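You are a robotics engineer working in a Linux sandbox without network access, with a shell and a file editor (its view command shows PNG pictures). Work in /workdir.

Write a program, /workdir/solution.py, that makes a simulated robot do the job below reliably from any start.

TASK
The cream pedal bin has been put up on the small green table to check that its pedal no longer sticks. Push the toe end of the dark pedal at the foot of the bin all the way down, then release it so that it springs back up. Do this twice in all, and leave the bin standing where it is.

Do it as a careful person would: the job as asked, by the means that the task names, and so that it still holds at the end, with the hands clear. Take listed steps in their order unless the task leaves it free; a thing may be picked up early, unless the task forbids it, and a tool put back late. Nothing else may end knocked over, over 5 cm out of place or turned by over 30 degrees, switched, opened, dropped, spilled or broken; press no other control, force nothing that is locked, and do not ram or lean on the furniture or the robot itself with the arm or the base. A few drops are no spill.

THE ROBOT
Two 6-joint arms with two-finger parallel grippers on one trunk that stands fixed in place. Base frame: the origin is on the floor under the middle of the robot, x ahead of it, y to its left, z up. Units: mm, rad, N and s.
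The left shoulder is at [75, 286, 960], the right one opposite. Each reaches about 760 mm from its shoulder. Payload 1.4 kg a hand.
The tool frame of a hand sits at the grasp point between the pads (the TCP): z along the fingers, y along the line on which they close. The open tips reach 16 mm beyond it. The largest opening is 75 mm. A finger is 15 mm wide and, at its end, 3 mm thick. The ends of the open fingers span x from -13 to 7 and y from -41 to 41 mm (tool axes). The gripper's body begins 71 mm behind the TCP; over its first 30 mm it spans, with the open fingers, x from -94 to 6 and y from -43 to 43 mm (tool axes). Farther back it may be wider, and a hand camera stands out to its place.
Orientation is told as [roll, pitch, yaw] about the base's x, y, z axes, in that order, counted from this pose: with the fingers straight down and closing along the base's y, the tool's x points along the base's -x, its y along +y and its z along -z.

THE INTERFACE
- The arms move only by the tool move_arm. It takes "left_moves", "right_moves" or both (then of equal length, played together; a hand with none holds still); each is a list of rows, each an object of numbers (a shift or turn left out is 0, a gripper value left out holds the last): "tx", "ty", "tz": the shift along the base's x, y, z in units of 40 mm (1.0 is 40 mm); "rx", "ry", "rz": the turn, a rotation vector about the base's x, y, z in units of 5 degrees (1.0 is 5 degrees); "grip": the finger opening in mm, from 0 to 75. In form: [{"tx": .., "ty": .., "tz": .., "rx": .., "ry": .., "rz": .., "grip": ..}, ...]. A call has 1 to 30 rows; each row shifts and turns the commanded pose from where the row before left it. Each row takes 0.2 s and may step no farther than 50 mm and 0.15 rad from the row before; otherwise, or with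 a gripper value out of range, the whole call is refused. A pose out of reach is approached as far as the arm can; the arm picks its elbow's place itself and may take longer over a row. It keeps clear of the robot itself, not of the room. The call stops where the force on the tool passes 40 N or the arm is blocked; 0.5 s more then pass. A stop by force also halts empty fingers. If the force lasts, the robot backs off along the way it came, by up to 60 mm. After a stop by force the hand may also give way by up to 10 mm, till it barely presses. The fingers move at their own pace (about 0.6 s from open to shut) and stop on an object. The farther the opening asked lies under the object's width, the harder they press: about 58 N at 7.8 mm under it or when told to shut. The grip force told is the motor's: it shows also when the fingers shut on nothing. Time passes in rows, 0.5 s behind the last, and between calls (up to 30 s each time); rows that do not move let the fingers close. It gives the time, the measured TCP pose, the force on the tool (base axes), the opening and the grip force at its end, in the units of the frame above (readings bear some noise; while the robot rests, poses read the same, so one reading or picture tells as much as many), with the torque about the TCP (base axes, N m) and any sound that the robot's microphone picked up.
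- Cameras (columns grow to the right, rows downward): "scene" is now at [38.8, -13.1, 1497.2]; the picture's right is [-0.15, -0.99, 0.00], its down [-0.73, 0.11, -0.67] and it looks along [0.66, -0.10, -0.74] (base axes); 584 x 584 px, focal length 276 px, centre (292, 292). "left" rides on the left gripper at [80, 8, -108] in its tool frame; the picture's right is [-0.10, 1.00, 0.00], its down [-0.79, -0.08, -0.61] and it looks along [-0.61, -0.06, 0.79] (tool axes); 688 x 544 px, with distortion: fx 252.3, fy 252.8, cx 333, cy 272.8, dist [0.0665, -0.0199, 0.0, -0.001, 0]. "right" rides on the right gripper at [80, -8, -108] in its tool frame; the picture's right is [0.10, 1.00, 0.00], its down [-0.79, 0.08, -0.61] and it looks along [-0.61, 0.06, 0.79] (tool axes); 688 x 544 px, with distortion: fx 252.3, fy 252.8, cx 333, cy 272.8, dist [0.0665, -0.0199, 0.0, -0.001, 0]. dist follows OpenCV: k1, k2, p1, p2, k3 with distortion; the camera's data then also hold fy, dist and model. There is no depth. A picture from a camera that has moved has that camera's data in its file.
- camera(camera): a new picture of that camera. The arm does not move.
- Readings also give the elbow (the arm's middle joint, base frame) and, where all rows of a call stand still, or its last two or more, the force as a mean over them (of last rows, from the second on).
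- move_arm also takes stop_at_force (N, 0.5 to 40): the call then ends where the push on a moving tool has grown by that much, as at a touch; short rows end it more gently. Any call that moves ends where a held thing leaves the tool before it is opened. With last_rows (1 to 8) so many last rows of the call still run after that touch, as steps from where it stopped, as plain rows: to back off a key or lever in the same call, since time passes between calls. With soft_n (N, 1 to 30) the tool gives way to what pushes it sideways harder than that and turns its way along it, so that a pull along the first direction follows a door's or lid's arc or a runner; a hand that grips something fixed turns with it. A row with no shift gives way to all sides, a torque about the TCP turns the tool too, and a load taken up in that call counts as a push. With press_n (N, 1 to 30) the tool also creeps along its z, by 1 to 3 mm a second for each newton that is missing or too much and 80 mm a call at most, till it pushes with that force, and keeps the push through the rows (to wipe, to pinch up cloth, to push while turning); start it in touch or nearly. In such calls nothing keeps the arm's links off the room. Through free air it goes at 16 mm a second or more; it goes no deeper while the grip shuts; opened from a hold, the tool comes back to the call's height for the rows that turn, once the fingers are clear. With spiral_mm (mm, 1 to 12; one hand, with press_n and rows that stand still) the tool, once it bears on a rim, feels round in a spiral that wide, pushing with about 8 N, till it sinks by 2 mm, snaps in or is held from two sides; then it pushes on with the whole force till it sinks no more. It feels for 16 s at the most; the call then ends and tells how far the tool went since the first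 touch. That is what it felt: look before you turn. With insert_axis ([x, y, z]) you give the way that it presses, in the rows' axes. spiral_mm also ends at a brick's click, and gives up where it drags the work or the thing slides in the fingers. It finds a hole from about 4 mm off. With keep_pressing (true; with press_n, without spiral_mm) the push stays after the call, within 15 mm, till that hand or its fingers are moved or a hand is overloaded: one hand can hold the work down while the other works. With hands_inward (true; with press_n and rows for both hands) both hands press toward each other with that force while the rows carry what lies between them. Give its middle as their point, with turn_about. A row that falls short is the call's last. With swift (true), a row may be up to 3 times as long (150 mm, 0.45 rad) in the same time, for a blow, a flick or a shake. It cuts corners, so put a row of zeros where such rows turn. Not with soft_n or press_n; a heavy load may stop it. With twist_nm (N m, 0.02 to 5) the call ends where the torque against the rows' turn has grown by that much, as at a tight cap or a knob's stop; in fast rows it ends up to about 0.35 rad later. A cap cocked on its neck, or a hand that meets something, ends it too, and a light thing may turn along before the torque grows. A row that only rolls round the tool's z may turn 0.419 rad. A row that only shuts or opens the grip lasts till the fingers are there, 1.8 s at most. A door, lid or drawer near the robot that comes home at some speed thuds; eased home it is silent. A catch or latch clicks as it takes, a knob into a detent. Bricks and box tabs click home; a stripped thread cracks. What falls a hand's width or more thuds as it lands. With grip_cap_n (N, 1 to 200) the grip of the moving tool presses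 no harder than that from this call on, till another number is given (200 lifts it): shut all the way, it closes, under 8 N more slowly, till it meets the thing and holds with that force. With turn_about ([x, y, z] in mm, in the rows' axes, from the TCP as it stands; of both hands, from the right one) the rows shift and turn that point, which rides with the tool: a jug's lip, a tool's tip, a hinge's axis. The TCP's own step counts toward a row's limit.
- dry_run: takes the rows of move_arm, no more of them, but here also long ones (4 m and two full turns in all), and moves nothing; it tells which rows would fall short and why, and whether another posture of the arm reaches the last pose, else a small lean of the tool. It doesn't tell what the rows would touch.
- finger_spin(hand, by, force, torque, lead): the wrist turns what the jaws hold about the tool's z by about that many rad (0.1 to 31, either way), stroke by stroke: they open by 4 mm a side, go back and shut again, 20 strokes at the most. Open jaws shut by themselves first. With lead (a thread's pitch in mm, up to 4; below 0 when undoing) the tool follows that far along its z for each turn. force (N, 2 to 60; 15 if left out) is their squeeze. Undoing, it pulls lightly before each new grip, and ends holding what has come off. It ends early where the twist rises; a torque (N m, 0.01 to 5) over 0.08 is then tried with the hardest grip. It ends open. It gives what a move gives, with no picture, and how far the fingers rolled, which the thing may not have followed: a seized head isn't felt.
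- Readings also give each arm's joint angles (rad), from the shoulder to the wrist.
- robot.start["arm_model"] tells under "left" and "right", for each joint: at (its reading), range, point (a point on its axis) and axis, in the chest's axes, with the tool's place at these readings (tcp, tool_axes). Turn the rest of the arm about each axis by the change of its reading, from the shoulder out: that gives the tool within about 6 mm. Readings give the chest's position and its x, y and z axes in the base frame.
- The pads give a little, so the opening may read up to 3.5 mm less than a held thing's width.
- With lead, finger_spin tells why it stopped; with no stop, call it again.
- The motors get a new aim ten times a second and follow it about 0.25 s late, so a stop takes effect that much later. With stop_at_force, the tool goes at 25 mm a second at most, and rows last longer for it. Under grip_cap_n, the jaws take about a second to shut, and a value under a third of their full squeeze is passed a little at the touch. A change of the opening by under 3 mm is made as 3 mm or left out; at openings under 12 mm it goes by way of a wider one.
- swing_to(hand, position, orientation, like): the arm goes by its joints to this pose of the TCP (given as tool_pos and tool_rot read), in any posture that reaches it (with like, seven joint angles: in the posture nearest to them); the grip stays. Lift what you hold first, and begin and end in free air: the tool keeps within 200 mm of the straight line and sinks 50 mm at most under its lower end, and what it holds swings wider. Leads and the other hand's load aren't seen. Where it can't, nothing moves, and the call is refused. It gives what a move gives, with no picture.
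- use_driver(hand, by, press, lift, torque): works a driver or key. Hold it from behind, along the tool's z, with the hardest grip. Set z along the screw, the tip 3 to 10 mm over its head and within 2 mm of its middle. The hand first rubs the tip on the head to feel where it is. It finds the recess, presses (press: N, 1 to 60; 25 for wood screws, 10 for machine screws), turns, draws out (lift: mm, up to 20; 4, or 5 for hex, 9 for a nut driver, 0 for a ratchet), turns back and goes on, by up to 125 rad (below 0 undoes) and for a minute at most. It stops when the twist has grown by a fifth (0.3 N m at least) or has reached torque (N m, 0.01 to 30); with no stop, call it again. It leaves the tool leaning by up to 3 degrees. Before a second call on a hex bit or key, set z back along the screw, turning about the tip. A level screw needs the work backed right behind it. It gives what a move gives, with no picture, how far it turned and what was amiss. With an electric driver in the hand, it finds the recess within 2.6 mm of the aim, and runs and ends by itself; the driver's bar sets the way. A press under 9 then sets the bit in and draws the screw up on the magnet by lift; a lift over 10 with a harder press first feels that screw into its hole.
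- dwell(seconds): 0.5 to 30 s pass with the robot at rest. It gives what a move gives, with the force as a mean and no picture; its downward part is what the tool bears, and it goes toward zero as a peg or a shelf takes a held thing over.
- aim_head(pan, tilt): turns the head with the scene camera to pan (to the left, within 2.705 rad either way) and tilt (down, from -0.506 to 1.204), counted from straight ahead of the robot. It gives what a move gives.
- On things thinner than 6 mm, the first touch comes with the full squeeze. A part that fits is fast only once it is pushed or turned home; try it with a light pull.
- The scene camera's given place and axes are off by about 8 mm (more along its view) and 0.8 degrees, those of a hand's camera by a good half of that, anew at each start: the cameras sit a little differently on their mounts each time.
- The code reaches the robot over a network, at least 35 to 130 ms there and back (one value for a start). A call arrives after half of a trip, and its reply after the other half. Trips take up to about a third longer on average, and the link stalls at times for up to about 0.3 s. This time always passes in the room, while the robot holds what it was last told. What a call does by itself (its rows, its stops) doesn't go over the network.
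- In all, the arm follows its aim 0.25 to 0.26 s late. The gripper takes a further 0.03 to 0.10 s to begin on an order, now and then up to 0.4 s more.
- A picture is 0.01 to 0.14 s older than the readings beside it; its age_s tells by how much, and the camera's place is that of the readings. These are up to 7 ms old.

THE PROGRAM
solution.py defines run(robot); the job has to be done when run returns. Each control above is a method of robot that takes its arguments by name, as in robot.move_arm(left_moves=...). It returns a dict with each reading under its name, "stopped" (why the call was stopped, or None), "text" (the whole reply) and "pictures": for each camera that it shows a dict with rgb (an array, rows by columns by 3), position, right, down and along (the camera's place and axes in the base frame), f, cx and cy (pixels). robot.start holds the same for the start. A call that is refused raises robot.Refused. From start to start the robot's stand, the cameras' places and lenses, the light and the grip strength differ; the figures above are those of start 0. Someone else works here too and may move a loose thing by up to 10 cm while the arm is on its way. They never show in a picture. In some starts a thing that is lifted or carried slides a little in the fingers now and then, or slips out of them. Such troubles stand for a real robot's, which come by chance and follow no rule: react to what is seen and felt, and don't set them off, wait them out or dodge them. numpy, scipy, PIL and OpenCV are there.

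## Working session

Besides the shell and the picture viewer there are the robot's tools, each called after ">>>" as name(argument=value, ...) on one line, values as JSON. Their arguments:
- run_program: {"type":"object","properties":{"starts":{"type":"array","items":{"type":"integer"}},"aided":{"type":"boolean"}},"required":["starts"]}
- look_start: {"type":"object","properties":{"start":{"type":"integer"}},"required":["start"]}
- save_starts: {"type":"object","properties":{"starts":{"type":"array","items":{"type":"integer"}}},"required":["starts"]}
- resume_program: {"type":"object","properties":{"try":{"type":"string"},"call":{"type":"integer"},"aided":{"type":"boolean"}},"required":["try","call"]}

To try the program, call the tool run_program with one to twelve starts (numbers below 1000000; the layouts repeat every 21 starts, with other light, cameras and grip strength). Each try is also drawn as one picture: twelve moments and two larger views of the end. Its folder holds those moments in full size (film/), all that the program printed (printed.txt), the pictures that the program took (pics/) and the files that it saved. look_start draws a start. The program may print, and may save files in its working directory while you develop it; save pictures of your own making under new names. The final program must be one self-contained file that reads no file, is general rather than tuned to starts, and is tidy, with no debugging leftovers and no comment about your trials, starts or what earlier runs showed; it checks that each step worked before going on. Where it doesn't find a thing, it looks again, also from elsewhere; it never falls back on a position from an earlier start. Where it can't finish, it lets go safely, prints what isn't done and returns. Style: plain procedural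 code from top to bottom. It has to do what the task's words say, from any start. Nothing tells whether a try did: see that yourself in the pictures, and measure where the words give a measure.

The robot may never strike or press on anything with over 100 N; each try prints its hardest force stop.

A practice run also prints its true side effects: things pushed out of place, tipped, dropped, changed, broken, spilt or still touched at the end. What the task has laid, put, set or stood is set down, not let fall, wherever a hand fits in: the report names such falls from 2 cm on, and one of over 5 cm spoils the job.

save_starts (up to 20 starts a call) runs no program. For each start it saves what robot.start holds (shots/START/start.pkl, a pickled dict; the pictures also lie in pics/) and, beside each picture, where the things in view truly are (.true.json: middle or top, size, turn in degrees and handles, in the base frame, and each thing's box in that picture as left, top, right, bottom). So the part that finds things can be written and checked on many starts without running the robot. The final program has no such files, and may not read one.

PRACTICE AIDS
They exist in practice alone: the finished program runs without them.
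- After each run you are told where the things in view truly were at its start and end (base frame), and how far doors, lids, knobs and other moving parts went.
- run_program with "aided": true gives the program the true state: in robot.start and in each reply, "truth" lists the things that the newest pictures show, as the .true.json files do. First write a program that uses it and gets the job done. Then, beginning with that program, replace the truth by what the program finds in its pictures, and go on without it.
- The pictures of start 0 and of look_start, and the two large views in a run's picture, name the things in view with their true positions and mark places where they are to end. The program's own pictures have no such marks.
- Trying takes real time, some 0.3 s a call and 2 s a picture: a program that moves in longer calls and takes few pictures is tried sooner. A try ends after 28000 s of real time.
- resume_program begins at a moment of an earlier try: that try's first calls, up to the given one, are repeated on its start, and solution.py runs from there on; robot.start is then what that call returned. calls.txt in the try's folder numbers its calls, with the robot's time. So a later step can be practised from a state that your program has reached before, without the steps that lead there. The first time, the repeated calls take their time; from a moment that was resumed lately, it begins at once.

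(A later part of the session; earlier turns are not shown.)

>>> run_program(starts=[104,33,2,40,41,42,43,44,45,46,47,48], aided=true)

```text
start 104: the program ran to its end; ended at 57 s after 37 calls; force stops 0; side effects: none; picture: runs/021_start104/film.png
truly, at the start (base frame, mm): pedal middle [620.0, 0.0, 839.0], turned to -0.0 degrees (shut 0.0, open 6.0)
truly, at the end (base frame, mm): pedal middle [620.0, 0.0, 839.0], turned to -0.0 degrees (shut 0.0, open 6.0)
truly, parts that move: pedal turns from 0 (shut) to 6 (open) degrees: -0 at the start, -0 to 6.5 on the way, -0 at the end; pedal bin lid turns from 0 (shut) to 94 (open) degrees: -0 at the start, -0 to -0 on the way, -0 at the end
[-2 -8  0] 0.94 BEAR 0.25  click [6.5] Stroke 1: the pedal went down 28 mm of 28.
[1 3 0] 0.96 BEAR 0.25  click [6.5] Stroke 2: the pedal went down 27 mm of 28.
Done: the pedal went all the way down and sprang back, twice.

start 33: the program ran to its end; ended at 57 s after 37 calls; force stops 0; side effects: none; picture: runs/021_start33/film.png
truly, at the start (base frame, mm): pedal middle [570.0, 0.0, 839.0], turned to -0.0 degrees (shut 0.0, open 6.0)
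truly, at the end (base frame, mm): pedal middle [570.0, 0.0, 839.0], turned to -0.0 degrees (shut 0.0, open 6.0)
truly, parts that move: pedal turns from 0 (shut) to 6 (open) degrees: -0 at the start, -0 to 6.5 on the way, -0 at the end; pedal bin lid turns from 0 (shut) to 94 (open) degrees: -0 at the start, -0 to -0 on the way, -0 at the end
[-1 -2  0] 0.96 BEAR 0.25  click [6.5] Stroke 1: the pedal went down 29 mm of 28.
[1 1 0] 0.97 BEAR 0.25  click [6.5] Stroke 2: the pedal went down 28 mm of 28.
Done: the pedal went all the way down and sprang back, twice.

start 2: the program ran to its end; ended at 57 s after 35 calls; force stops 0; side effects: none; picture: runs/021_start2/film.png
truly, at the start (base frame, mm): pedal middle [620.0, 0.0, 839.0], turned to -0.0 degrees (shut 0.0, open 6.0)
truly, at the end (base frame, mm): pedal middle [620.0, 0.0, 839.0], turned to -0.0 degrees (shut 0.0, open 6.0)
truly, parts that move: pedal turns from 0 (shut) to 6 (open) degrees: -0 at the start, -0 to 6.5 on the way, -0 at the end; pedal bin lid turns from 0 (shut) to 94 (open) degrees: -0 at the start, -0 to -0 on the way, -0 at the end
[4 2 0] 1.01 BEAR 0.25  click [6.5] Stroke 1: the pedal went down 28 mm of 28.
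[-3 -3  0] 1.0 BEAR 0.25  click [6.5] Stroke 2: the pedal went down 29 mm of 28.
Done: the pedal went all the way down and sprang back, twice.

start 40: the program ran to its end; ended at 57 s after 37 calls; force stops 0; side effects: none; picture: runs/021_start40/film.png
truly, at the start (base frame, mm): pedal middle [620.0, 0.0, 839.0], turned to -0.0 degrees (shut 0.0, open 6.0)
truly, at the end (base frame, mm): pedal middle [620.0, 0.0, 839.0], turned to -0.0 degrees (shut 0.0, open 6.0)
truly, parts that move: pedal turns from 0 (shut) to 6 (open) degrees: -0 at the start, -0 to 6.5 on the way, -0 at the end; pedal bin lid turns from 0 (shut) to 94 (open) degrees: -0 at the start, -0 to -0 on the way, -0 at the end
[ -5 -10   0] 0.92 BEAR 0.25  click [6.5] Stroke 1: the pedal went down 28 mm of 28.
[1 2 0] 0.94 BEAR 0.25  click [6.5] Stroke 2: the pedal went down 28 mm of 28.
Done: the pedal went all the way down and sprang back, twice.

start 41: the program ran to its end; ended at 56 s after 37 calls; force stops 0; side effects: none; picture: runs/021_start41/film.png
truly, at the start (base frame, mm): pedal middle [620.0, 0.0, 839.0], turned to -0.0 degrees (shut 0.0, open 6.0)
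truly, at the end (base frame, mm): pedal middle [620.0, 0.0, 839.0], turned to -0.0 degrees (shut 0.0, open 6.0)
truly, parts that move: pedal turns from 0 (shut) to 6 (open) degrees: -0 at the start, -0 to 6.5 on the way, -0 at the end; pedal bin lid turns from 0 (shut) to 94 (open) degrees: -0 at the start, -0 to -0 on the way, -0 at the end
[-2 -5  0] 0.96 BEAR 0.25  click [6.5] Stroke 1: the pedal went down 28 mm of 28.
[0 1 0] 0.96 BEAR 0.25  click [6.5] Stroke 2: the pedal went down 27 mm of 28.
Done: the pedal went all the way down and sprang back, twice.

start 42: the program ran to its end; ended at 59 s after 37 calls; force stops 0; side effects: none; picture: runs/021_start42/film.png
truly, at the start (base frame, mm): pedal middle [620.0, -50.0, 839.0], turned to -0.0 degrees (shut 0.0, open 6.0)
truly, at the end (base frame, mm): pedal middle [620.0, -50.0, 839.0], turned to -0.0 degrees (shut 0.0, open 6.0)
truly, parts that move: pedal turns from 0 (shut) to 6 (open) degrees: -0 at the start, -0 to 6.5 on the way, -0 at the end; pedal bin lid turns from 0 (shut) to 94 (open) degrees: -0 at the start, -0 to -0 on the way, -0 at the end
[-3 -7  0] 0.96 BEAR 0.25  click [6.5] Stroke 1: the pedal went down 28 mm of 28.
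[0 2 0] 0.96 BEAR 0.25  click [6.5] Stroke 2: the pedal went down 28 mm of 28.
Done: the pedal went all the way down and sprang back, twice.

start 43: the program ran to its end; ended at 60 s after 37 calls; force stops 0; side effects: none; picture: runs/021_start43/film.png
truly, at the start (base frame, mm): pedal middle [570.0, 0.0, 839.0], turned to -0.0 degrees (shut 0.0, open 6.0)
truly, at the end (base frame, mm): pedal middle [570.0, 0.0, 839.0], turned to -0.0 degrees (shut 0.0, open 6.0)
truly, parts that move: pedal turns from 0 (shut) to 6 (open) degrees: -0 at the start, -0 to 6.5 on the way, -0 at the end; pedal bin lid turns from 0 (shut) to 94 (open) degrees: -0 at the start, -0 to -0 on the way, -0 at the end
[2 0 0] 1.01 BEAR 0.25  click [6.5] Stroke 1: the pedal went down 28 mm of 28.
[ 3 -1  0] 1.01 BEAR 0.25  click [6.5] Stroke 2: the pedal went down 28 mm of 28.
Done: the pedal went all the way down and sprang back, twice.

start 44: the program ran to its end; ended at 59 s after 37 calls; force stops 0; side effects: none; picture: runs/021_start44/film.png
truly, at the start (base frame, mm): pedal middle [620.0, 0.0, 839.0], turned to -0.0 degrees (shut 0.0, open 6.0)
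truly, at the end (base frame, mm): pedal middle [620.0, 0.0, 839.0], turned to -0.0 degrees (shut 0.0, open 6.0)
truly, parts that move: pedal turns from 0 (shut) to 6 (open) degrees: -0 at the start, -0 to 6.5 on the way, -0 at the end; pedal bin lid turns from 0 (shut) to 94 (open) degrees: -0 at the start, -0 to -0 on the way, -0 at the end
[ 0 -4  0] 0.97 BEAR 0.25  click [6.5] Stroke 1: the pedal went down 28 mm of 28.
[0 1 0] 0.97 BEAR 0.25  click [6.5] Stroke 2: the pedal went down 28 mm of 28.
Done: the pedal went all the way down and sprang back, twice.

start 45: the program ran to its end; ended at 56 s after 37 calls; force stops 0; side effects: none; picture: runs/021_start45/film.png
truly, at the start (base frame, mm): pedal middle [620.0, -50.0, 839.0], turned to -0.0 degrees (shut 0.0, open 6.0)
truly, at the end (base frame, mm): pedal middle [620.0, -50.0, 839.0], turned to -0.0 degrees (shut 0.0, open 6.0)
truly, parts that move: pedal turns from 0 (shut) to 6 (open) degrees: -0 at the start, -0 to 6.5 on the way, -0 at the end; pedal bin lid turns from 0 (shut) to 94 (open) degrees: -0 at the start, -0 to -0 on the way, -0 at the end
[-1 -4  0] 0.97 BEAR 0.25  click [6.5] Stroke 1: the pedal went down 29 mm of 28.
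[1 0 0] 0.97 BEAR 0.25  click [6.5] Stroke 2: the pedal went down 28 mm of 28.
Done: the pedal went all the way down and sprang back, twice.

start 46: the program ran to its end; ended at 59 s after 37 calls; force stops 0; side effects: none; picture: runs/021_start46/film.png
truly, at the start (base frame, mm): pedal middle [570.0, 0.0, 839.0], turned to -0.0 degrees (shut 0.0, open 6.0)
truly, at the end (base frame, mm): pedal middle [570.0, 0.0, 839.0], turned to -0.0 degrees (shut 0.0, open 6.0)
truly, parts that move: pedal turns from 0 (shut) to 6 (open) degrees: -0 at the start, -0 to 6.5 on the way, -0 at the end; pedal bin lid turns from 0 (shut) to 94 (open) degrees: -0 at the start, -0 to -0 on the way, -0 at the end
[-2 -6  0] 0.96 BEAR 0.25  click [6.5] Stroke 1: the pedal went down 28 mm of 28.
[1 1 0] 0.96 BEAR 0.25  click [6.5] Stroke 2: the pedal went down 28 mm of 28.
Done: the pedal went all the way down and sprang back, twice.

start 47: the program ran to its end; ended at 57 s after 37 calls; force stops 0; side effects: none; picture: runs/021_start47/film.png
truly, at the start (base frame, mm): pedal middle [620.0, 0.0, 839.0], turned to -0.0 degrees (shut 0.0, open 6.0)
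truly, at the end (base frame, mm): pedal middle [620.0, 0.0, 839.0], turned to -0.0 degrees (shut 0.0, open 6.0)
truly, parts that move: pedal turns from 0 (shut) to 6 (open) degrees: -0 at the start, -0 to 6.5 on the way, -0 at the end; pedal bin lid turns from 0 (shut) to 94 (open) degrees: -0 at the start, -0 to -0 on the way, -0 at the end
[-2 -6  0] 0.95 BEAR 0.25  click [6.5] Stroke 1: the pedal went down 28 mm of 28.
[1 0 0] 0.95 BEAR 0.25  click [6.5] Stroke 2: the pedal went down 28 mm of 28.
Done: the pedal went all the way down and sprang back, twice.

start 48: the program ran to its end; ended at 56 s after 37 calls; force stops 0; side effects: none; picture: runs/021_start48/film.png
truly, at the start (base frame, mm): pedal middle [620.0, -50.0, 839.0], turned to -0.0 degrees (shut 0.0, open 6.0)
truly, at the end (base frame, mm): pedal middle [620.0, -50.0, 839.0], turned to -0.0 degrees (shut 0.0, open 6.0)
truly, parts that move: pedal turns from 0 (shut) to 6 (open) degrees: -0 at the start, -0 to 6.5 on the way, -0 at the end; pedal bin lid turns from 0 (shut) to 94 (open) degrees: -0 at the start, -0 to -0 on the way, -0 at the end
[ 1 -2  0] 0.99 BEAR 0.25  click [6.5] Stroke 1: the pedal went down 28 mm of 28.
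[1 0 0] 0.99 BEAR 0.25  click [6.5] Stroke 2: the pedal went down 28 mm of 28.
Done: the pedal went all the way down and sprang back, twice.
```

```bash
cd /workdir && cat part_vision.py part_job.py > solution.py && python -m py_compile solution.py && awk '{ if (length($0) > 120) print FNR": "length($0) }' solution.py; grep -n -i "truth\|pickle\|[^_]open(" solution.py; sed -n 228,268p solution.py; md5sum solution.py
```

```text
def find_fingertip(pic, arm):
    """How well the shut fingers' wedge shows (up to 1), and where their end is in the camera's frame."""
    position, axes = arm["pose"]
    corner = position + axes @ FINGER_CORNER
    expected = project(pic, corner)
    down, across = np.mgrid[-6:25, -18:19]
    wedge = ((down >= 0) & (np.abs(across) <= 3 + 0.35 * down)).astype(np.float32)
    left, top = np.round(expected).astype(int) - [18 + 45, 6 + 45]
    near = pic["dark"][top:top + 31 + 90, left:left + 37 + 90].astype(np.float32)
    misfit, _, best, _ = cv2.minMaxLoc(cv2.matchTemplate(near, wedge, cv2.TM_SQDIFF))
    shift = (np.add(best, [left + 18, top + 6]) - expected) / pic["f"] * ((corner - pic["position"]) @ pic["along"])
    end = (position + axes @ FINGER_END - pic["position"]) @ pic["axes"] + np.r_[shift, 0]
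    return 1 - misfit / wedge.sum(), end


def sight_pedal(robot, arm, touching=False):
    """Update arm["bin"] from the hand camera and give the fingertips' offset from the toe, in the bin's axes.

    None if the fingers, or the bin with its pedal raised, are not seen.
    A picture gives only the fingertips' direction; touching the pedal settles their distance too.
    """
    for _ in range(2):
        pic = take_picture(robot, arm["side"])
        arm["fingertip"] = max(arm["fingertip"], find_fingertip(pic, arm), key=lambda found: found[0])
        score, fingertip = arm["fingertip"]
        pose = fit_bin(pic, arm["bin"], 0.07, (12, 8, 5, 3, 3))
        if pose is None:
            pose = fit_bin(pic, search_bin(pic, arm["bin"], (104, 104, 40), 8), 0.07, (20, 16, 12, 8, 5, 3, 3))
        if pose is None or score < 0.5:
            continue
        arm["bin"] = pose
        eye, ray = (pic["position"] - toe_of(pose)) @ pose[1], pic["axes"] @ fingertip @ pose[1]
        if touching:
            arm["fingertip scale"] = np.clip(-eye[2] / ray[2], 0.85, 1.15)
        return eye + arm["fingertip scale"] * ray
    return None


# ---------------------------------------------------------------- moving an arm
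d084eb8cbef51b5974a9b48785e7984b  solution.py
```

>>> run_program(starts=[200,201,202,203,204,205,206,207,208,209,210,211])

```text
start 200: the program ran to its end; ended at 56 s after 35 calls; force stops 0; side effects: none; picture: runs/022_start200/film.png
truly, at the start (base frame, mm): pedal middle [620.0, 0.0, 839.0], turned to -0.0 degrees (shut 0.0, open 6.0)
truly, at the end (base frame, mm): pedal middle [620.0, 0.0, 839.0], turned to -0.0 degrees (shut 0.0, open 6.0)
truly, parts that move: pedal turns from 0 (shut) to 6 (open) degrees: -0 at the start, -0 to 6.5 on the way, -0 at the end; pedal bin lid turns from 0 (shut) to 94 (open) degrees: -0 at the start, -0 to -0 on the way, -0 at the end
Stroke 1: the pedal went down 27 mm of 28.
Stroke 2: the pedal went down 30 mm of 28.
Done: the pedal went all the way down and sprang back, twice.

start 201: the program ran to its end; ended at 55 s after 37 calls; force stops 0; side effects: none; picture: runs/022_start201/film.png
truly, at the start (base frame, mm): pedal middle [570.0, 0.0, 839.0], turned to -0.0 degrees (shut 0.0, open 6.0)
truly, at the end (base frame, mm): pedal middle [570.0, 0.0, 839.0], turned to -0.0 degrees (shut 0.0, open 6.0)
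truly, parts that move: pedal turns from 0 (shut) to 6 (open) degrees: -0 at the start, -0 to 6.5 on the way, -0 at the end; pedal bin lid turns from 0 (shut) to 94 (open) degrees: -0 at the start, -0 to -0 on the way, -0 at the end
Stroke 1: the pedal went down 29 mm of 28.
Stroke 2: the pedal went down 28 mm of 28.
Done: the pedal went all the way down and sprang back, twice.

start 202: the program ran to its end; ended at 57 s after 35 calls; force stops 0; side effects: none; picture: runs/022_start202/film.png
truly, at the start (base frame, mm): pedal middle [620.0, 0.0, 839.0], turned to -0.0 degrees (shut 0.0, open 6.0)
truly, at the end (base frame, mm): pedal middle [620.0, 0.0, 839.0], turned to -0.0 degrees (shut 0.0, open 6.0)
truly, parts that move: pedal turns from 0 (shut) to 6 (open) degrees: -0 at the start, -0 to 6.5 on the way, -0 at the end; pedal bin lid turns from 0 (shut) to 94 (open) degrees: -0 at the start, -0 to -0 on the way, -0 at the end
Stroke 1: the pedal went down 28 mm of 28.
Stroke 2: the pedal went down 29 mm of 28.
Done: the pedal went all the way down and sprang back, twice.

start 203: the program ran to its end; ended at 55 s after 37 calls; force stops 0; side effects: none; picture: runs/022_start203/film.png
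truly, at the start (base frame, mm): pedal middle [570.0, 0.0, 839.0], turned to -0.0 degrees (shut 0.0, open 6.0)
truly, at the end (base frame, mm): pedal middle [570.0, 0.0, 839.0], turned to -0.0 degrees (shut 0.0, open 6.0)
truly, parts that move: pedal turns from 0 (shut) to 6 (open) degrees: -0 at the start, -0 to 6.5 on the way, -0 at the end; pedal bin lid turns from 0 (shut) to 94 (open) degrees: -0 at the start, -0 to -0 on the way, -0 at the end
Stroke 1: the pedal went down 28 mm of 28.
Stroke 2: the pedal went down 28 mm of 28.
Done: the pedal went all the way down and sprang back, twice.

start 204: the program ran to its end; ended at 57 s after 35 calls; force stops 0; side effects: none; picture: runs/022_start204/film.png
truly, at the start (base frame, mm): pedal middle [620.0, 0.0, 839.0], turned to -0.0 degrees (shut 0.0, open 6.0)
truly, at the end (base frame, mm): pedal middle [620.0, 0.0, 839.0], turned to -0.0 degrees (shut 0.0, open 6.0)
truly, parts that move: pedal turns from 0 (shut) to 6 (open) degrees: -0 at the start, -0 to 6.5 on the way, -0 at the end; pedal bin lid turns from 0 (shut) to 94 (open) degrees: -0 at the start, -0 to -0 on the way, -0 at the end
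Stroke 1: the pedal went down 28 mm of 28.
Stroke 2: the pedal went down 29 mm of 28.
Done: the pedal went all the way down and sprang back, twice.

start 205: the program ran to its end; ended at 56 s after 37 calls; force stops 0; side effects: none; picture: runs/022_start205/film.png
truly, at the start (base frame, mm): pedal middle [570.0, 0.0, 839.0], turned to -0.0 degrees (shut 0.0, open 6.0)
truly, at the end (base frame, mm): pedal middle [570.0, 0.0, 839.0], turned to -0.0 degrees (shut 0.0, open 6.0)
truly, parts that move: pedal turns from 0 (shut) to 6 (open) degrees: -0 at the start, -0 to 6.5 on the way, -0 at the end; pedal bin lid turns from 0 (shut) to 94 (open) degrees: -0 at the start, -0 to -0 on the way, -0 at the end
Stroke 1: the pedal went down 27 mm of 28.
Stroke 2: the pedal went down 28 mm of 28.
Done: the pedal went all the way down and sprang back, twice.

start 206: the program ran to its end; ended at 57 s after 37 calls; force stops 0; side effects: none; picture: runs/022_start206/film.png
truly, at the start (base frame, mm): pedal middle [620.0, 0.0, 839.0], turned to -0.0 degrees (shut 0.0, open 6.0)
truly, at the end (base frame, mm): pedal middle [620.0, 0.0, 839.0], turned to -0.0 degrees (shut 0.0, open 6.0)
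truly, parts that move: pedal turns from 0 (shut) to 6 (open) degrees: -0 at the start, -0 to 6.5 on the way, -0 at the end; pedal bin lid turns from 0 (shut) to 94 (open) degrees: -0 at the start, -0 to -0 on the way, -0 at the end
Stroke 1: the pedal went down 28 mm of 28.
Stroke 2: the pedal went down 28 mm of 28.
Done: the pedal went all the way down and sprang back, twice.

start 207: the program ran to its end; ended at 58 s after 37 calls; force stops 0; side effects: none; picture: runs/022_start207/film.png
truly, at the start (base frame, mm): pedal middle [620.0, 0.0, 839.0], turned to -0.0 degrees (shut 0.0, open 6.0)
truly, at the end (base frame, mm): pedal middle [620.0, 0.0, 839.0], turned to -0.0 degrees (shut 0.0, open 6.0)
truly, parts that move: pedal turns from 0 (shut) to 6 (open) degrees: -0 at the start, -0 to 6.5 on the way, -0 at the end; pedal bin lid turns from 0 (shut) to 94 (open) degrees: -0 at the start, -0 to -0 on the way, -0 at the end
Stroke 1: the pedal went down 28 mm of 28.
Stroke 2: the pedal went down 29 mm of 28.
Done: the pedal went all the way down and sprang back, twice.

start 208: the program ran to its end; ended at 59 s after 37 calls; force stops 0; side effects: none; picture: runs/022_start208/film.png
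truly, at the start (base frame, mm): pedal middle [620.0, 0.0, 839.0], turned to -0.0 degrees (shut 0.0, open 6.0)
truly, at the end (base frame, mm): pedal middle [620.0, 0.0, 839.0], turned to -0.0 degrees (shut 0.0, open 6.0)
truly, parts that move: pedal turns from 0 (shut) to 6 (open) degrees: -0 at the start, -0 to 6.5 on the way, -0 at the end; pedal bin lid turns from 0 (shut) to 94 (open) degrees: -0 at the start, -0 to -0 on the way, -0 at the end
Stroke 1: the pedal went down 28 mm of 28.
Stroke 2: the pedal went down 28 mm of 28.
Done: the pedal went all the way down and sprang back, twice.

start 209: the program ran to its end; ended at 59 s after 35 calls; force stops 0; side effects: none; picture: runs/022_start209/film.png
truly, at the start (base frame, mm): pedal middle [620.0, 0.0, 839.0], turned to -0.0 degrees (shut 0.0, open 6.0)
truly, at the end (base frame, mm): pedal middle [620.0, 0.0, 839.0], turned to -0.0 degrees (shut 0.0, open 6.0)
truly, parts that move: pedal turns from 0 (shut) to 6 (open) degrees: -0 at the start, -0 to 6.5 on the way, -0 at the end; pedal bin lid turns from 0 (shut) to 94 (open) degrees: -0 at the start, -0 to -0 on the way, -0 at the end
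Stroke 1: the pedal went down 27 mm of 28.
Stroke 2: the pedal went down 28 mm of 28.
Done: the pedal went all the way down and sprang back, twice.

start 210: the program ran to its end; ended at 56 s after 35 calls; force stops 0; side effects: none; picture: runs/022_start210/film.png
truly, at the start (base frame, mm): pedal middle [620.0, -50.0, 839.0], turned to -0.0 degrees (shut 0.0, open 6.0)
truly, at the end (base frame, mm): pedal middle [620.0, -50.0, 839.0], turned to -0.0 degrees (shut 0.0, open 6.0)
truly, parts that move: pedal turns from 0 (shut) to 6 (open) degrees: -0 at the start, -0 to 6.5 on the way, -0 at the end; pedal bin lid turns from 0 (shut) to 94 (open) degrees: -0 at the start, -0 to -0 on the way, -0 at the end
Stroke 1: the pedal went down 28 mm of 28.
Stroke 2: the pedal went down 30 mm of 28.
Done: the pedal went all the way down and sprang back, twice.

start 211: the program ran to its end; ended at 57 s after 37 calls; force stops 0; side effects: none; picture: runs/022_start211/film.png
truly, at the start (base frame, mm): pedal middle [570.0, 0.0, 839.0], turned to -0.0 degrees (shut 0.0, open 6.0)
truly, at the end (base frame, mm): pedal middle [570.0, 0.0, 839.0], turned to -0.0 degrees (shut 0.0, open 6.0)
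truly, parts that move: pedal turns from 0 (shut) to 6 (open) degrees: -0 at the start, -0 to 6.5 on the way, -0 at the end; pedal bin lid turns from 0 (shut) to 94 (open) degrees: -0 at the start, -0 to -0 on the way, -0 at the end
Stroke 1: the pedal went down 28 mm of 28.
Stroke 2: the pedal went down 28 mm of 28.
Done: the pedal went all the way down and sprang back, twice.
```

>>> run_program(starts=[5012,5013,5014,5015,5016,5017,5018,5019,5020,5021,5022,5023])

```text
start 5012: the program ran to its end; ended at 57 s after 37 calls; force stops 0; side effects: none; picture: runs/023_start5012/film.png
truly, at the start (base frame, mm): pedal middle [570.0, 0.0, 839.0], turned to -0.0 degrees (shut 0.0, open 6.0)
truly, at the end (base frame, mm): pedal middle [570.0, 0.0, 839.0], turned to -0.0 degrees (shut 0.0, open 6.0)
truly, parts that move: pedal turns from 0 (shut) to 6 (open) degrees: -0 at the start, -0 to 6.5 on the way, -0 at the end; pedal bin lid turns from 0 (shut) to 94 (open) degrees: -0 at the start, -0 to -0 on the way, -0 at the end
Stroke 1: the pedal went down 29 mm of 28.
Stroke 2: the pedal went down 27 mm of 28.
Done: the pedal went all the way down and sprang back, twice.

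start 5013: the program ran to its end; ended at 57 s after 37 calls; force stops 0; side effects: none; picture: runs/023_start5013/film.png
truly, at the start (base frame, mm): pedal middle [620.0, 0.0, 839.0], turned to -0.0 degrees (shut 0.0, open 6.0)
truly, at the end (base frame, mm): pedal middle [620.0, 0.0, 839.0], turned to -0.0 degrees (shut 0.0, open 6.0)
truly, parts that move: pedal turns from 0 (shut) to 6 (open) degrees: -0 at the start, -0 to 6.5 on the way, -0 at the end; pedal bin lid turns from 0 (shut) to 94 (open) degrees: -0 at the start, -0 to -0 on the way, -0 at the end
Stroke 1: the pedal went down 28 mm of 28.
Stroke 2: the pedal went down 28 mm of 28.
Done: the pedal went all the way down and sprang back, twice.

start 5014: the program ran to its end; ended at 58 s after 37 calls; force stops 0; side effects: none; picture: runs/023_start5014/film.png
truly, at the start (base frame, mm): pedal middle [570.0, 0.0, 839.0], turned to -0.0 degrees (shut 0.0, open 6.0)
truly, at the end (base frame, mm): pedal middle [570.0, 0.0, 839.0], turned to -0.0 degrees (shut 0.0, open 6.0)
truly, parts that move: pedal turns from 0 (shut) to 6 (open) degrees: -0 at the start, -0 to 6.5 on the way, -0 at the end; pedal bin lid turns from 0 (shut) to 94 (open) degrees: -0 at the start, -0 to -0 on the way, -0 at the end
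Stroke 1: the pedal went down 28 mm of 28.
Stroke 2: the pedal went down 28 mm of 28.
Done: the pedal went all the way down and sprang back, twice.

start 5015: the program ran to its end; ended at 59 s after 39 calls; force stops 0; side effects: none; picture: runs/023_start5015/film.png
truly, at the start (base frame, mm): pedal middle [620.0, 0.0, 839.0], turned to -0.0 degrees (shut 0.0, open 6.0)
truly, at the end (base frame, mm): pedal middle [620.0, 0.0, 839.0], turned to -0.0 degrees (shut 0.0, open 6.0)
truly, parts that move: pedal turns from 0 (shut) to 6 (open) degrees: -0 at the start, -0 to 6.5 on the way, -0 at the end; pedal bin lid turns from 0 (shut) to 94 (open) degrees: -0 at the start, -0 to -0 on the way, -0 at the end
Stroke 1: the pedal went down 29 mm of 28.
Stroke 2: the pedal went down 28 mm of 28.
Done: the pedal went all the way down and sprang back, twice.

start 5016: the program ran to its end; ended at 56 s after 35 calls; force stops 0; side effects: none; picture: runs/023_start5016/film.png
truly, at the start (base frame, mm): pedal middle [620.0, 0.0, 839.0], turned to -0.0 degrees (shut 0.0, open 6.0)
truly, at the end (base frame, mm): pedal middle [620.0, 0.0, 839.0], turned to -0.0 degrees (shut 0.0, open 6.0)
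truly, parts that move: pedal turns from 0 (shut) to 6 (open) degrees: -0 at the start, -0 to 6.5 on the way, -0 at the end; pedal bin lid turns from 0 (shut) to 94 (open) degrees: -0 at the start, -0 to -0 on the way, -0 at the end
Stroke 1: the pedal went down 28 mm of 28.
Stroke 2: the pedal went down 29 mm of 28.
Done: the pedal went all the way down and sprang back, twice.

start 5017: the program ran to its end; ended at 55 s after 35 calls; force stops 0; side effects: none; picture: runs/023_start5017/film.png
truly, at the start (base frame, mm): pedal middle [620.0, 0.0, 839.0], turned to -0.0 degrees (shut 0.0, open 6.0)
truly, at the end (base frame, mm): pedal middle [620.0, 0.0, 839.0], turned to -0.0 degrees (shut 0.0, open 6.0)
truly, parts that move: pedal turns from 0 (shut) to 6 (open) degrees: -0 at the start, -0 to 6.5 on the way, -0 at the end; pedal bin lid turns from 0 (shut) to 94 (open) degrees: -0 at the start, -0 to -0 on the way, -0 at the end
Stroke 1: the pedal went down 27 mm of 28.
Stroke 2: the pedal went down 30 mm of 28.
Done: the pedal went all the way down and sprang back, twice.

start 5018: the program ran to its end; ended at 60 s after 37 calls; force stops 0; side effects: none; picture: runs/023_start5018/film.png
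truly, at the start (base frame, mm): pedal middle [620.0, 0.0, 839.0], turned to -0.0 degrees (shut 0.0, open 6.0)
truly, at the end (base frame, mm): pedal middle [620.0, 0.0, 839.0], turned to -0.0 degrees (shut 0.0, open 6.0)
truly, parts that move: pedal turns from 0 (shut) to 6 (open) degrees: -0 at the start, -0 to 6.5 on the way, -0 at the end; pedal bin lid turns from 0 (shut) to 94 (open) degrees: -0 at the start, -0 to -0 on the way, -0 at the end
Stroke 1: the pedal went down 28 mm of 28.
Stroke 2: the pedal went down 28 mm of 28.
Done: the pedal went all the way down and sprang back, twice.

start 5019: the program ran to its end; ended at 57 s after 37 calls; force stops 0; side effects: none; picture: runs/023_start5019/film.png
truly, at the start (base frame, mm): pedal middle [620.0, -50.0, 839.0], turned to -0.0 degrees (shut 0.0, open 6.0)
truly, at the end (base frame, mm): pedal middle [620.0, -50.0, 839.0], turned to -0.0 degrees (shut 0.0, open 6.0)
truly, parts that move: pedal turns from 0 (shut) to 6 (open) degrees: -0 at the start, -0 to 6.5 on the way, -0 at the end; pedal bin lid turns from 0 (shut) to 94 (open) degrees: -0 at the start, -0 to -0 on the way, -0 at the end
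Stroke 1: the pedal went down 28 mm of 28.
Stroke 2: the pedal went down 28 mm of 28.
Done: the pedal went all the way down and sprang back, twice.

start 5020: the program ran to its end; ended at 60 s after 37 calls; force stops 0; side effects: none; picture: runs/023_start5020/film.png
truly, at the start (base frame, mm): pedal middle [570.0, 0.0, 839.0], turned to -0.0 degrees (shut 0.0, open 6.0)
truly, at the end (base frame, mm): pedal middle [570.0, 0.0, 839.0], turned to -0.0 degrees (shut 0.0, open 6.0)
truly, parts that move: pedal turns from 0 (shut) to 6 (open) degrees: -0 at the start, -0 to 6.5 on the way, -0 at the end; pedal bin lid turns from 0 (shut) to 94 (open) degrees: -0 at the start, -0 to -0 on the way, -0 at the end
Stroke 1: the pedal went down 28 mm of 28.
Stroke 2: the pedal went down 28 mm of 28.
Done: the pedal went all the way down and sprang back, twice.

start 5021: the program ran to its end; ended at 56 s after 35 calls; force stops 0; side effects: none; picture: runs/023_start5021/film.png
truly, at the start (base frame, mm): pedal middle [620.0, 0.0, 839.0], turned to -0.0 degrees (shut 0.0, open 6.0)
truly, at the end (base frame, mm): pedal middle [620.0, 0.0, 839.0], turned to -0.0 degrees (shut 0.0, open 6.0)
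truly, parts that move: pedal turns from 0 (shut) to 6 (open) degrees: -0 at the start, -0 to 6.5 on the way, -0 at the end; pedal bin lid turns from 0 (shut) to 94 (open) degrees: -0 at the start, -0 to -0 on the way, -0 at the end
Stroke 1: the pedal went down 28 mm of 28.
Stroke 2: the pedal went down 29 mm of 28.
Done: the pedal went all the way down and sprang back, twice.

start 5022: the program ran to its end; ended at 59 s after 37 calls; force stops 0; side effects: none; picture: runs/023_start5022/film.png
truly, at the start (base frame, mm): pedal middle [620.0, -50.0, 839.0], turned to -0.0 degrees (shut 0.0, open 6.0)
truly, at the end (base frame, mm): pedal middle [620.0, -50.0, 839.0], turned to -0.0 degrees (shut 0.0, open 6.0)
truly, parts that move: pedal turns from 0 (shut) to 6 (open) degrees: -0 at the start, -0 to 6.5 on the way, -0 at the end; pedal bin lid turns from 0 (shut) to 94 (open) degrees: -0 at the start, -0 to -0 on the way, -0 at the end
Stroke 1: the pedal went down 28 mm of 28.
Stroke 2: the pedal went down 28 mm of 28.
Done: the pedal went all the way down and sprang back, twice.

start 5023: the program ran to its end; ended at 57 s after 37 calls; force stops 0; side effects: none; picture: runs/023_start5023/film.png
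truly, at the start (base frame, mm): pedal middle [570.0, 0.0, 839.0], turned to -0.0 degrees (shut 0.0, open 6.0)
truly, at the end (base frame, mm): pedal middle [570.0, 0.0, 839.0], turned to -0.0 degrees (shut 0.0, open 6.0)
truly, parts that move: pedal turns from 0 (shut) to 6 (open) degrees: -0 at the start, -0 to 6.5 on the way, -0 at the end; pedal bin lid turns from 0 (shut) to 94 (open) degrees: -0 at the start, -0 to -0 on the way, -0 at the end
Stroke 1: the pedal went down 27 mm of 28.
Stroke 2: the pedal went down 28 mm of 28.
Done: the pedal went all the way down and sprang back, twice.
```

```bash
cd /workdir && python - <<'E'
import glob,cv2,numpy as np,re
rows=[]
for d in sorted(glob.glob('runs/023_*')):
    fs=sorted(glob.glob(d+'/pics/*.png'))
    sc=[f for f in fs if 'scene' in f][3:]
    tiles=[]
    def touch(f):
        return [g for g in fs if g<f and 'right' in g][-1]
    def S(f): return cv2.resize(cv2.imread(f)[90:420,160:424],(160,200))
    def H(f): return cv2.resize((255*(cv2.imread(f)[110:340,250:434]/255.)**.6).astype(np.uint8),(160,200))
    assert len(sc)==6,(d,sc)
    tiles=[H(touch(sc[0])),S(sc[0]),S(sc[1]),H(touch(sc[2])),S(sc[2]),S(sc[-1])]
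    r=np.hstack(tiles);cv2.putText(r,d[-4:],(3,16),0,.6,(0,0,255),2);rows.append(r)
cv2.imwrite('z.png',np.hstack([np.vstack(rows[:6]),np.zeros((1200,20,3),np.uint8),np.vstack(rows[6:])]))
E
md5sum solution.py runs/023_start5023/solution.py
```

```text
d084eb8cbef51b5974a9b48785e7984b  solution.py
d084eb8cbef51b5974a9b48785e7984b  runs/023_start5023/solution.py
```

View /workdir/z.png

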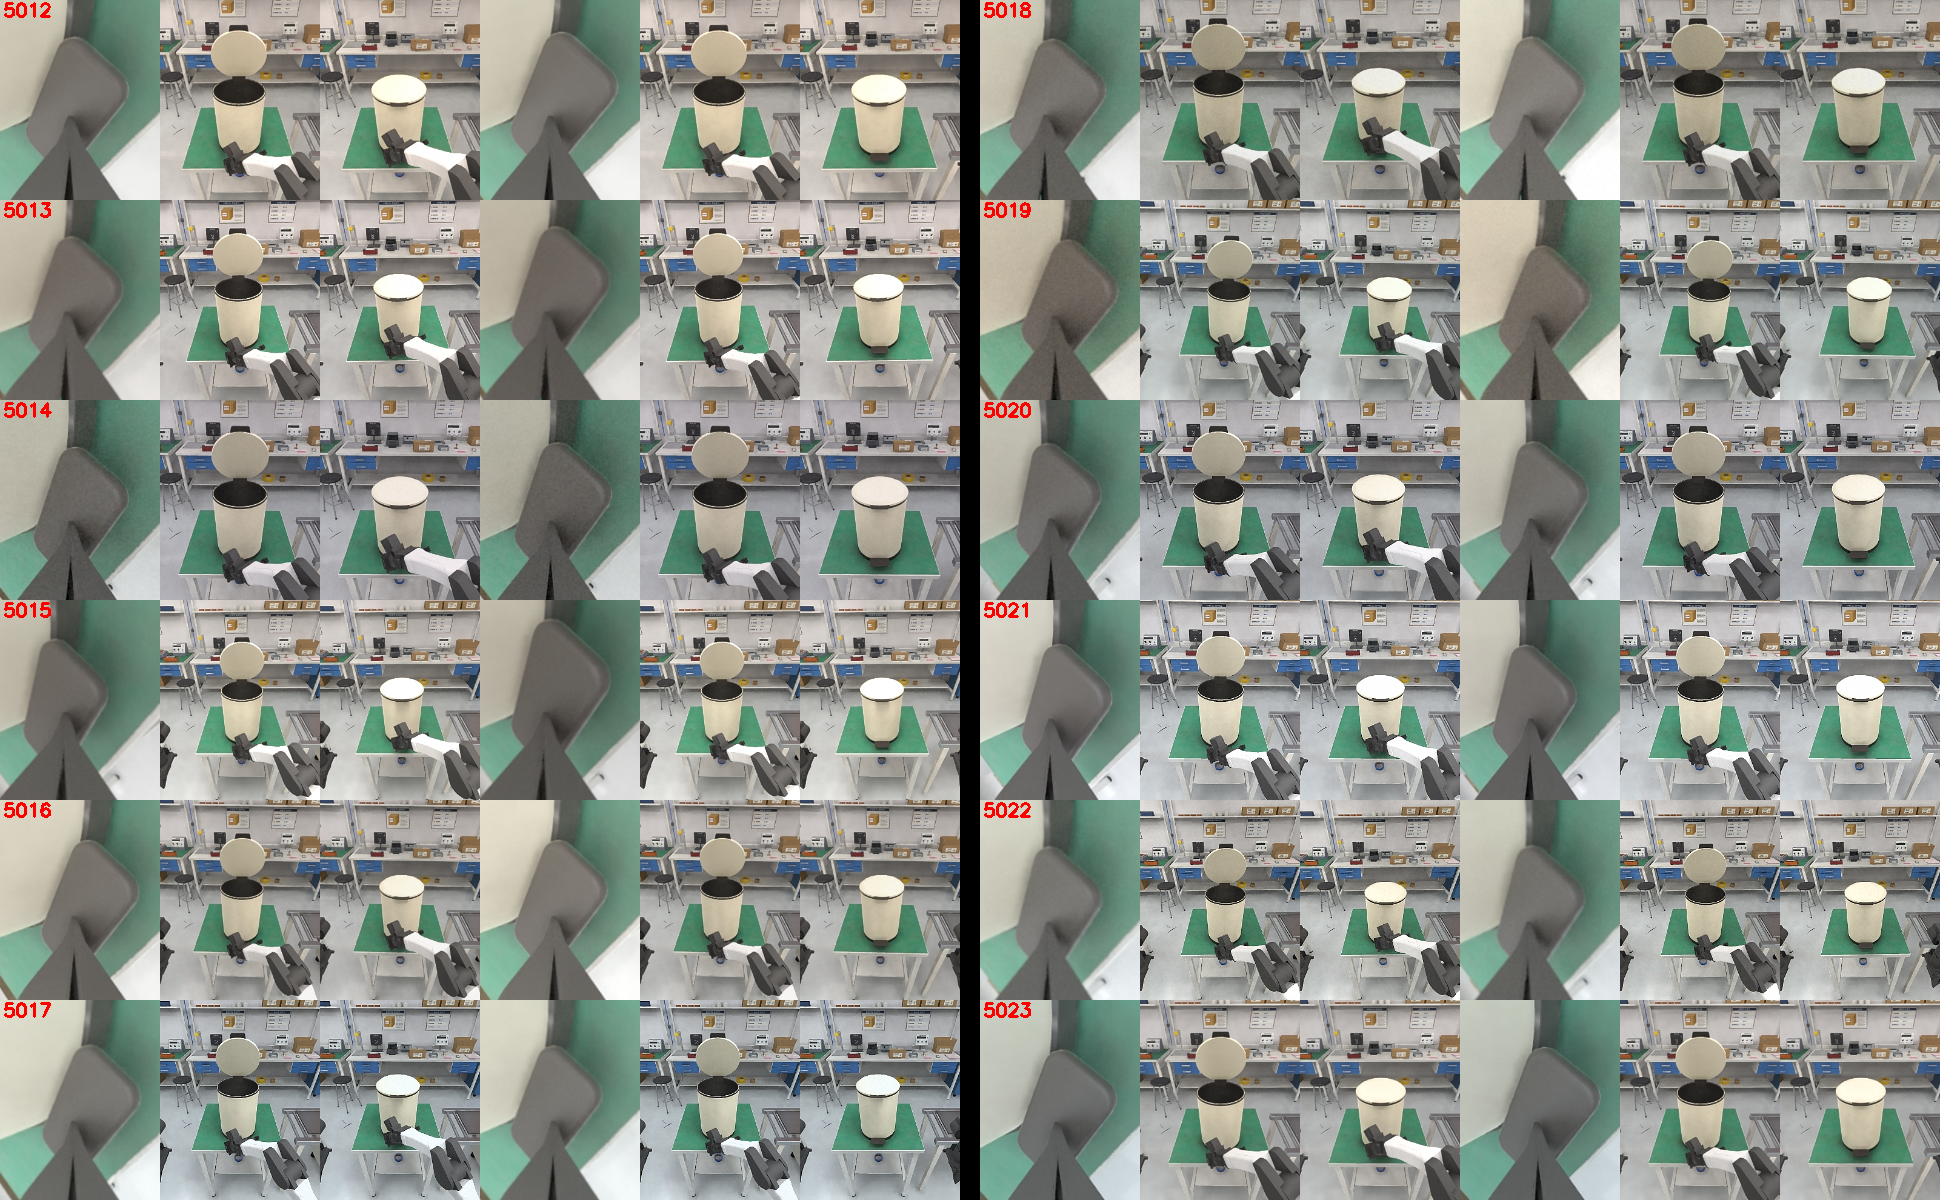

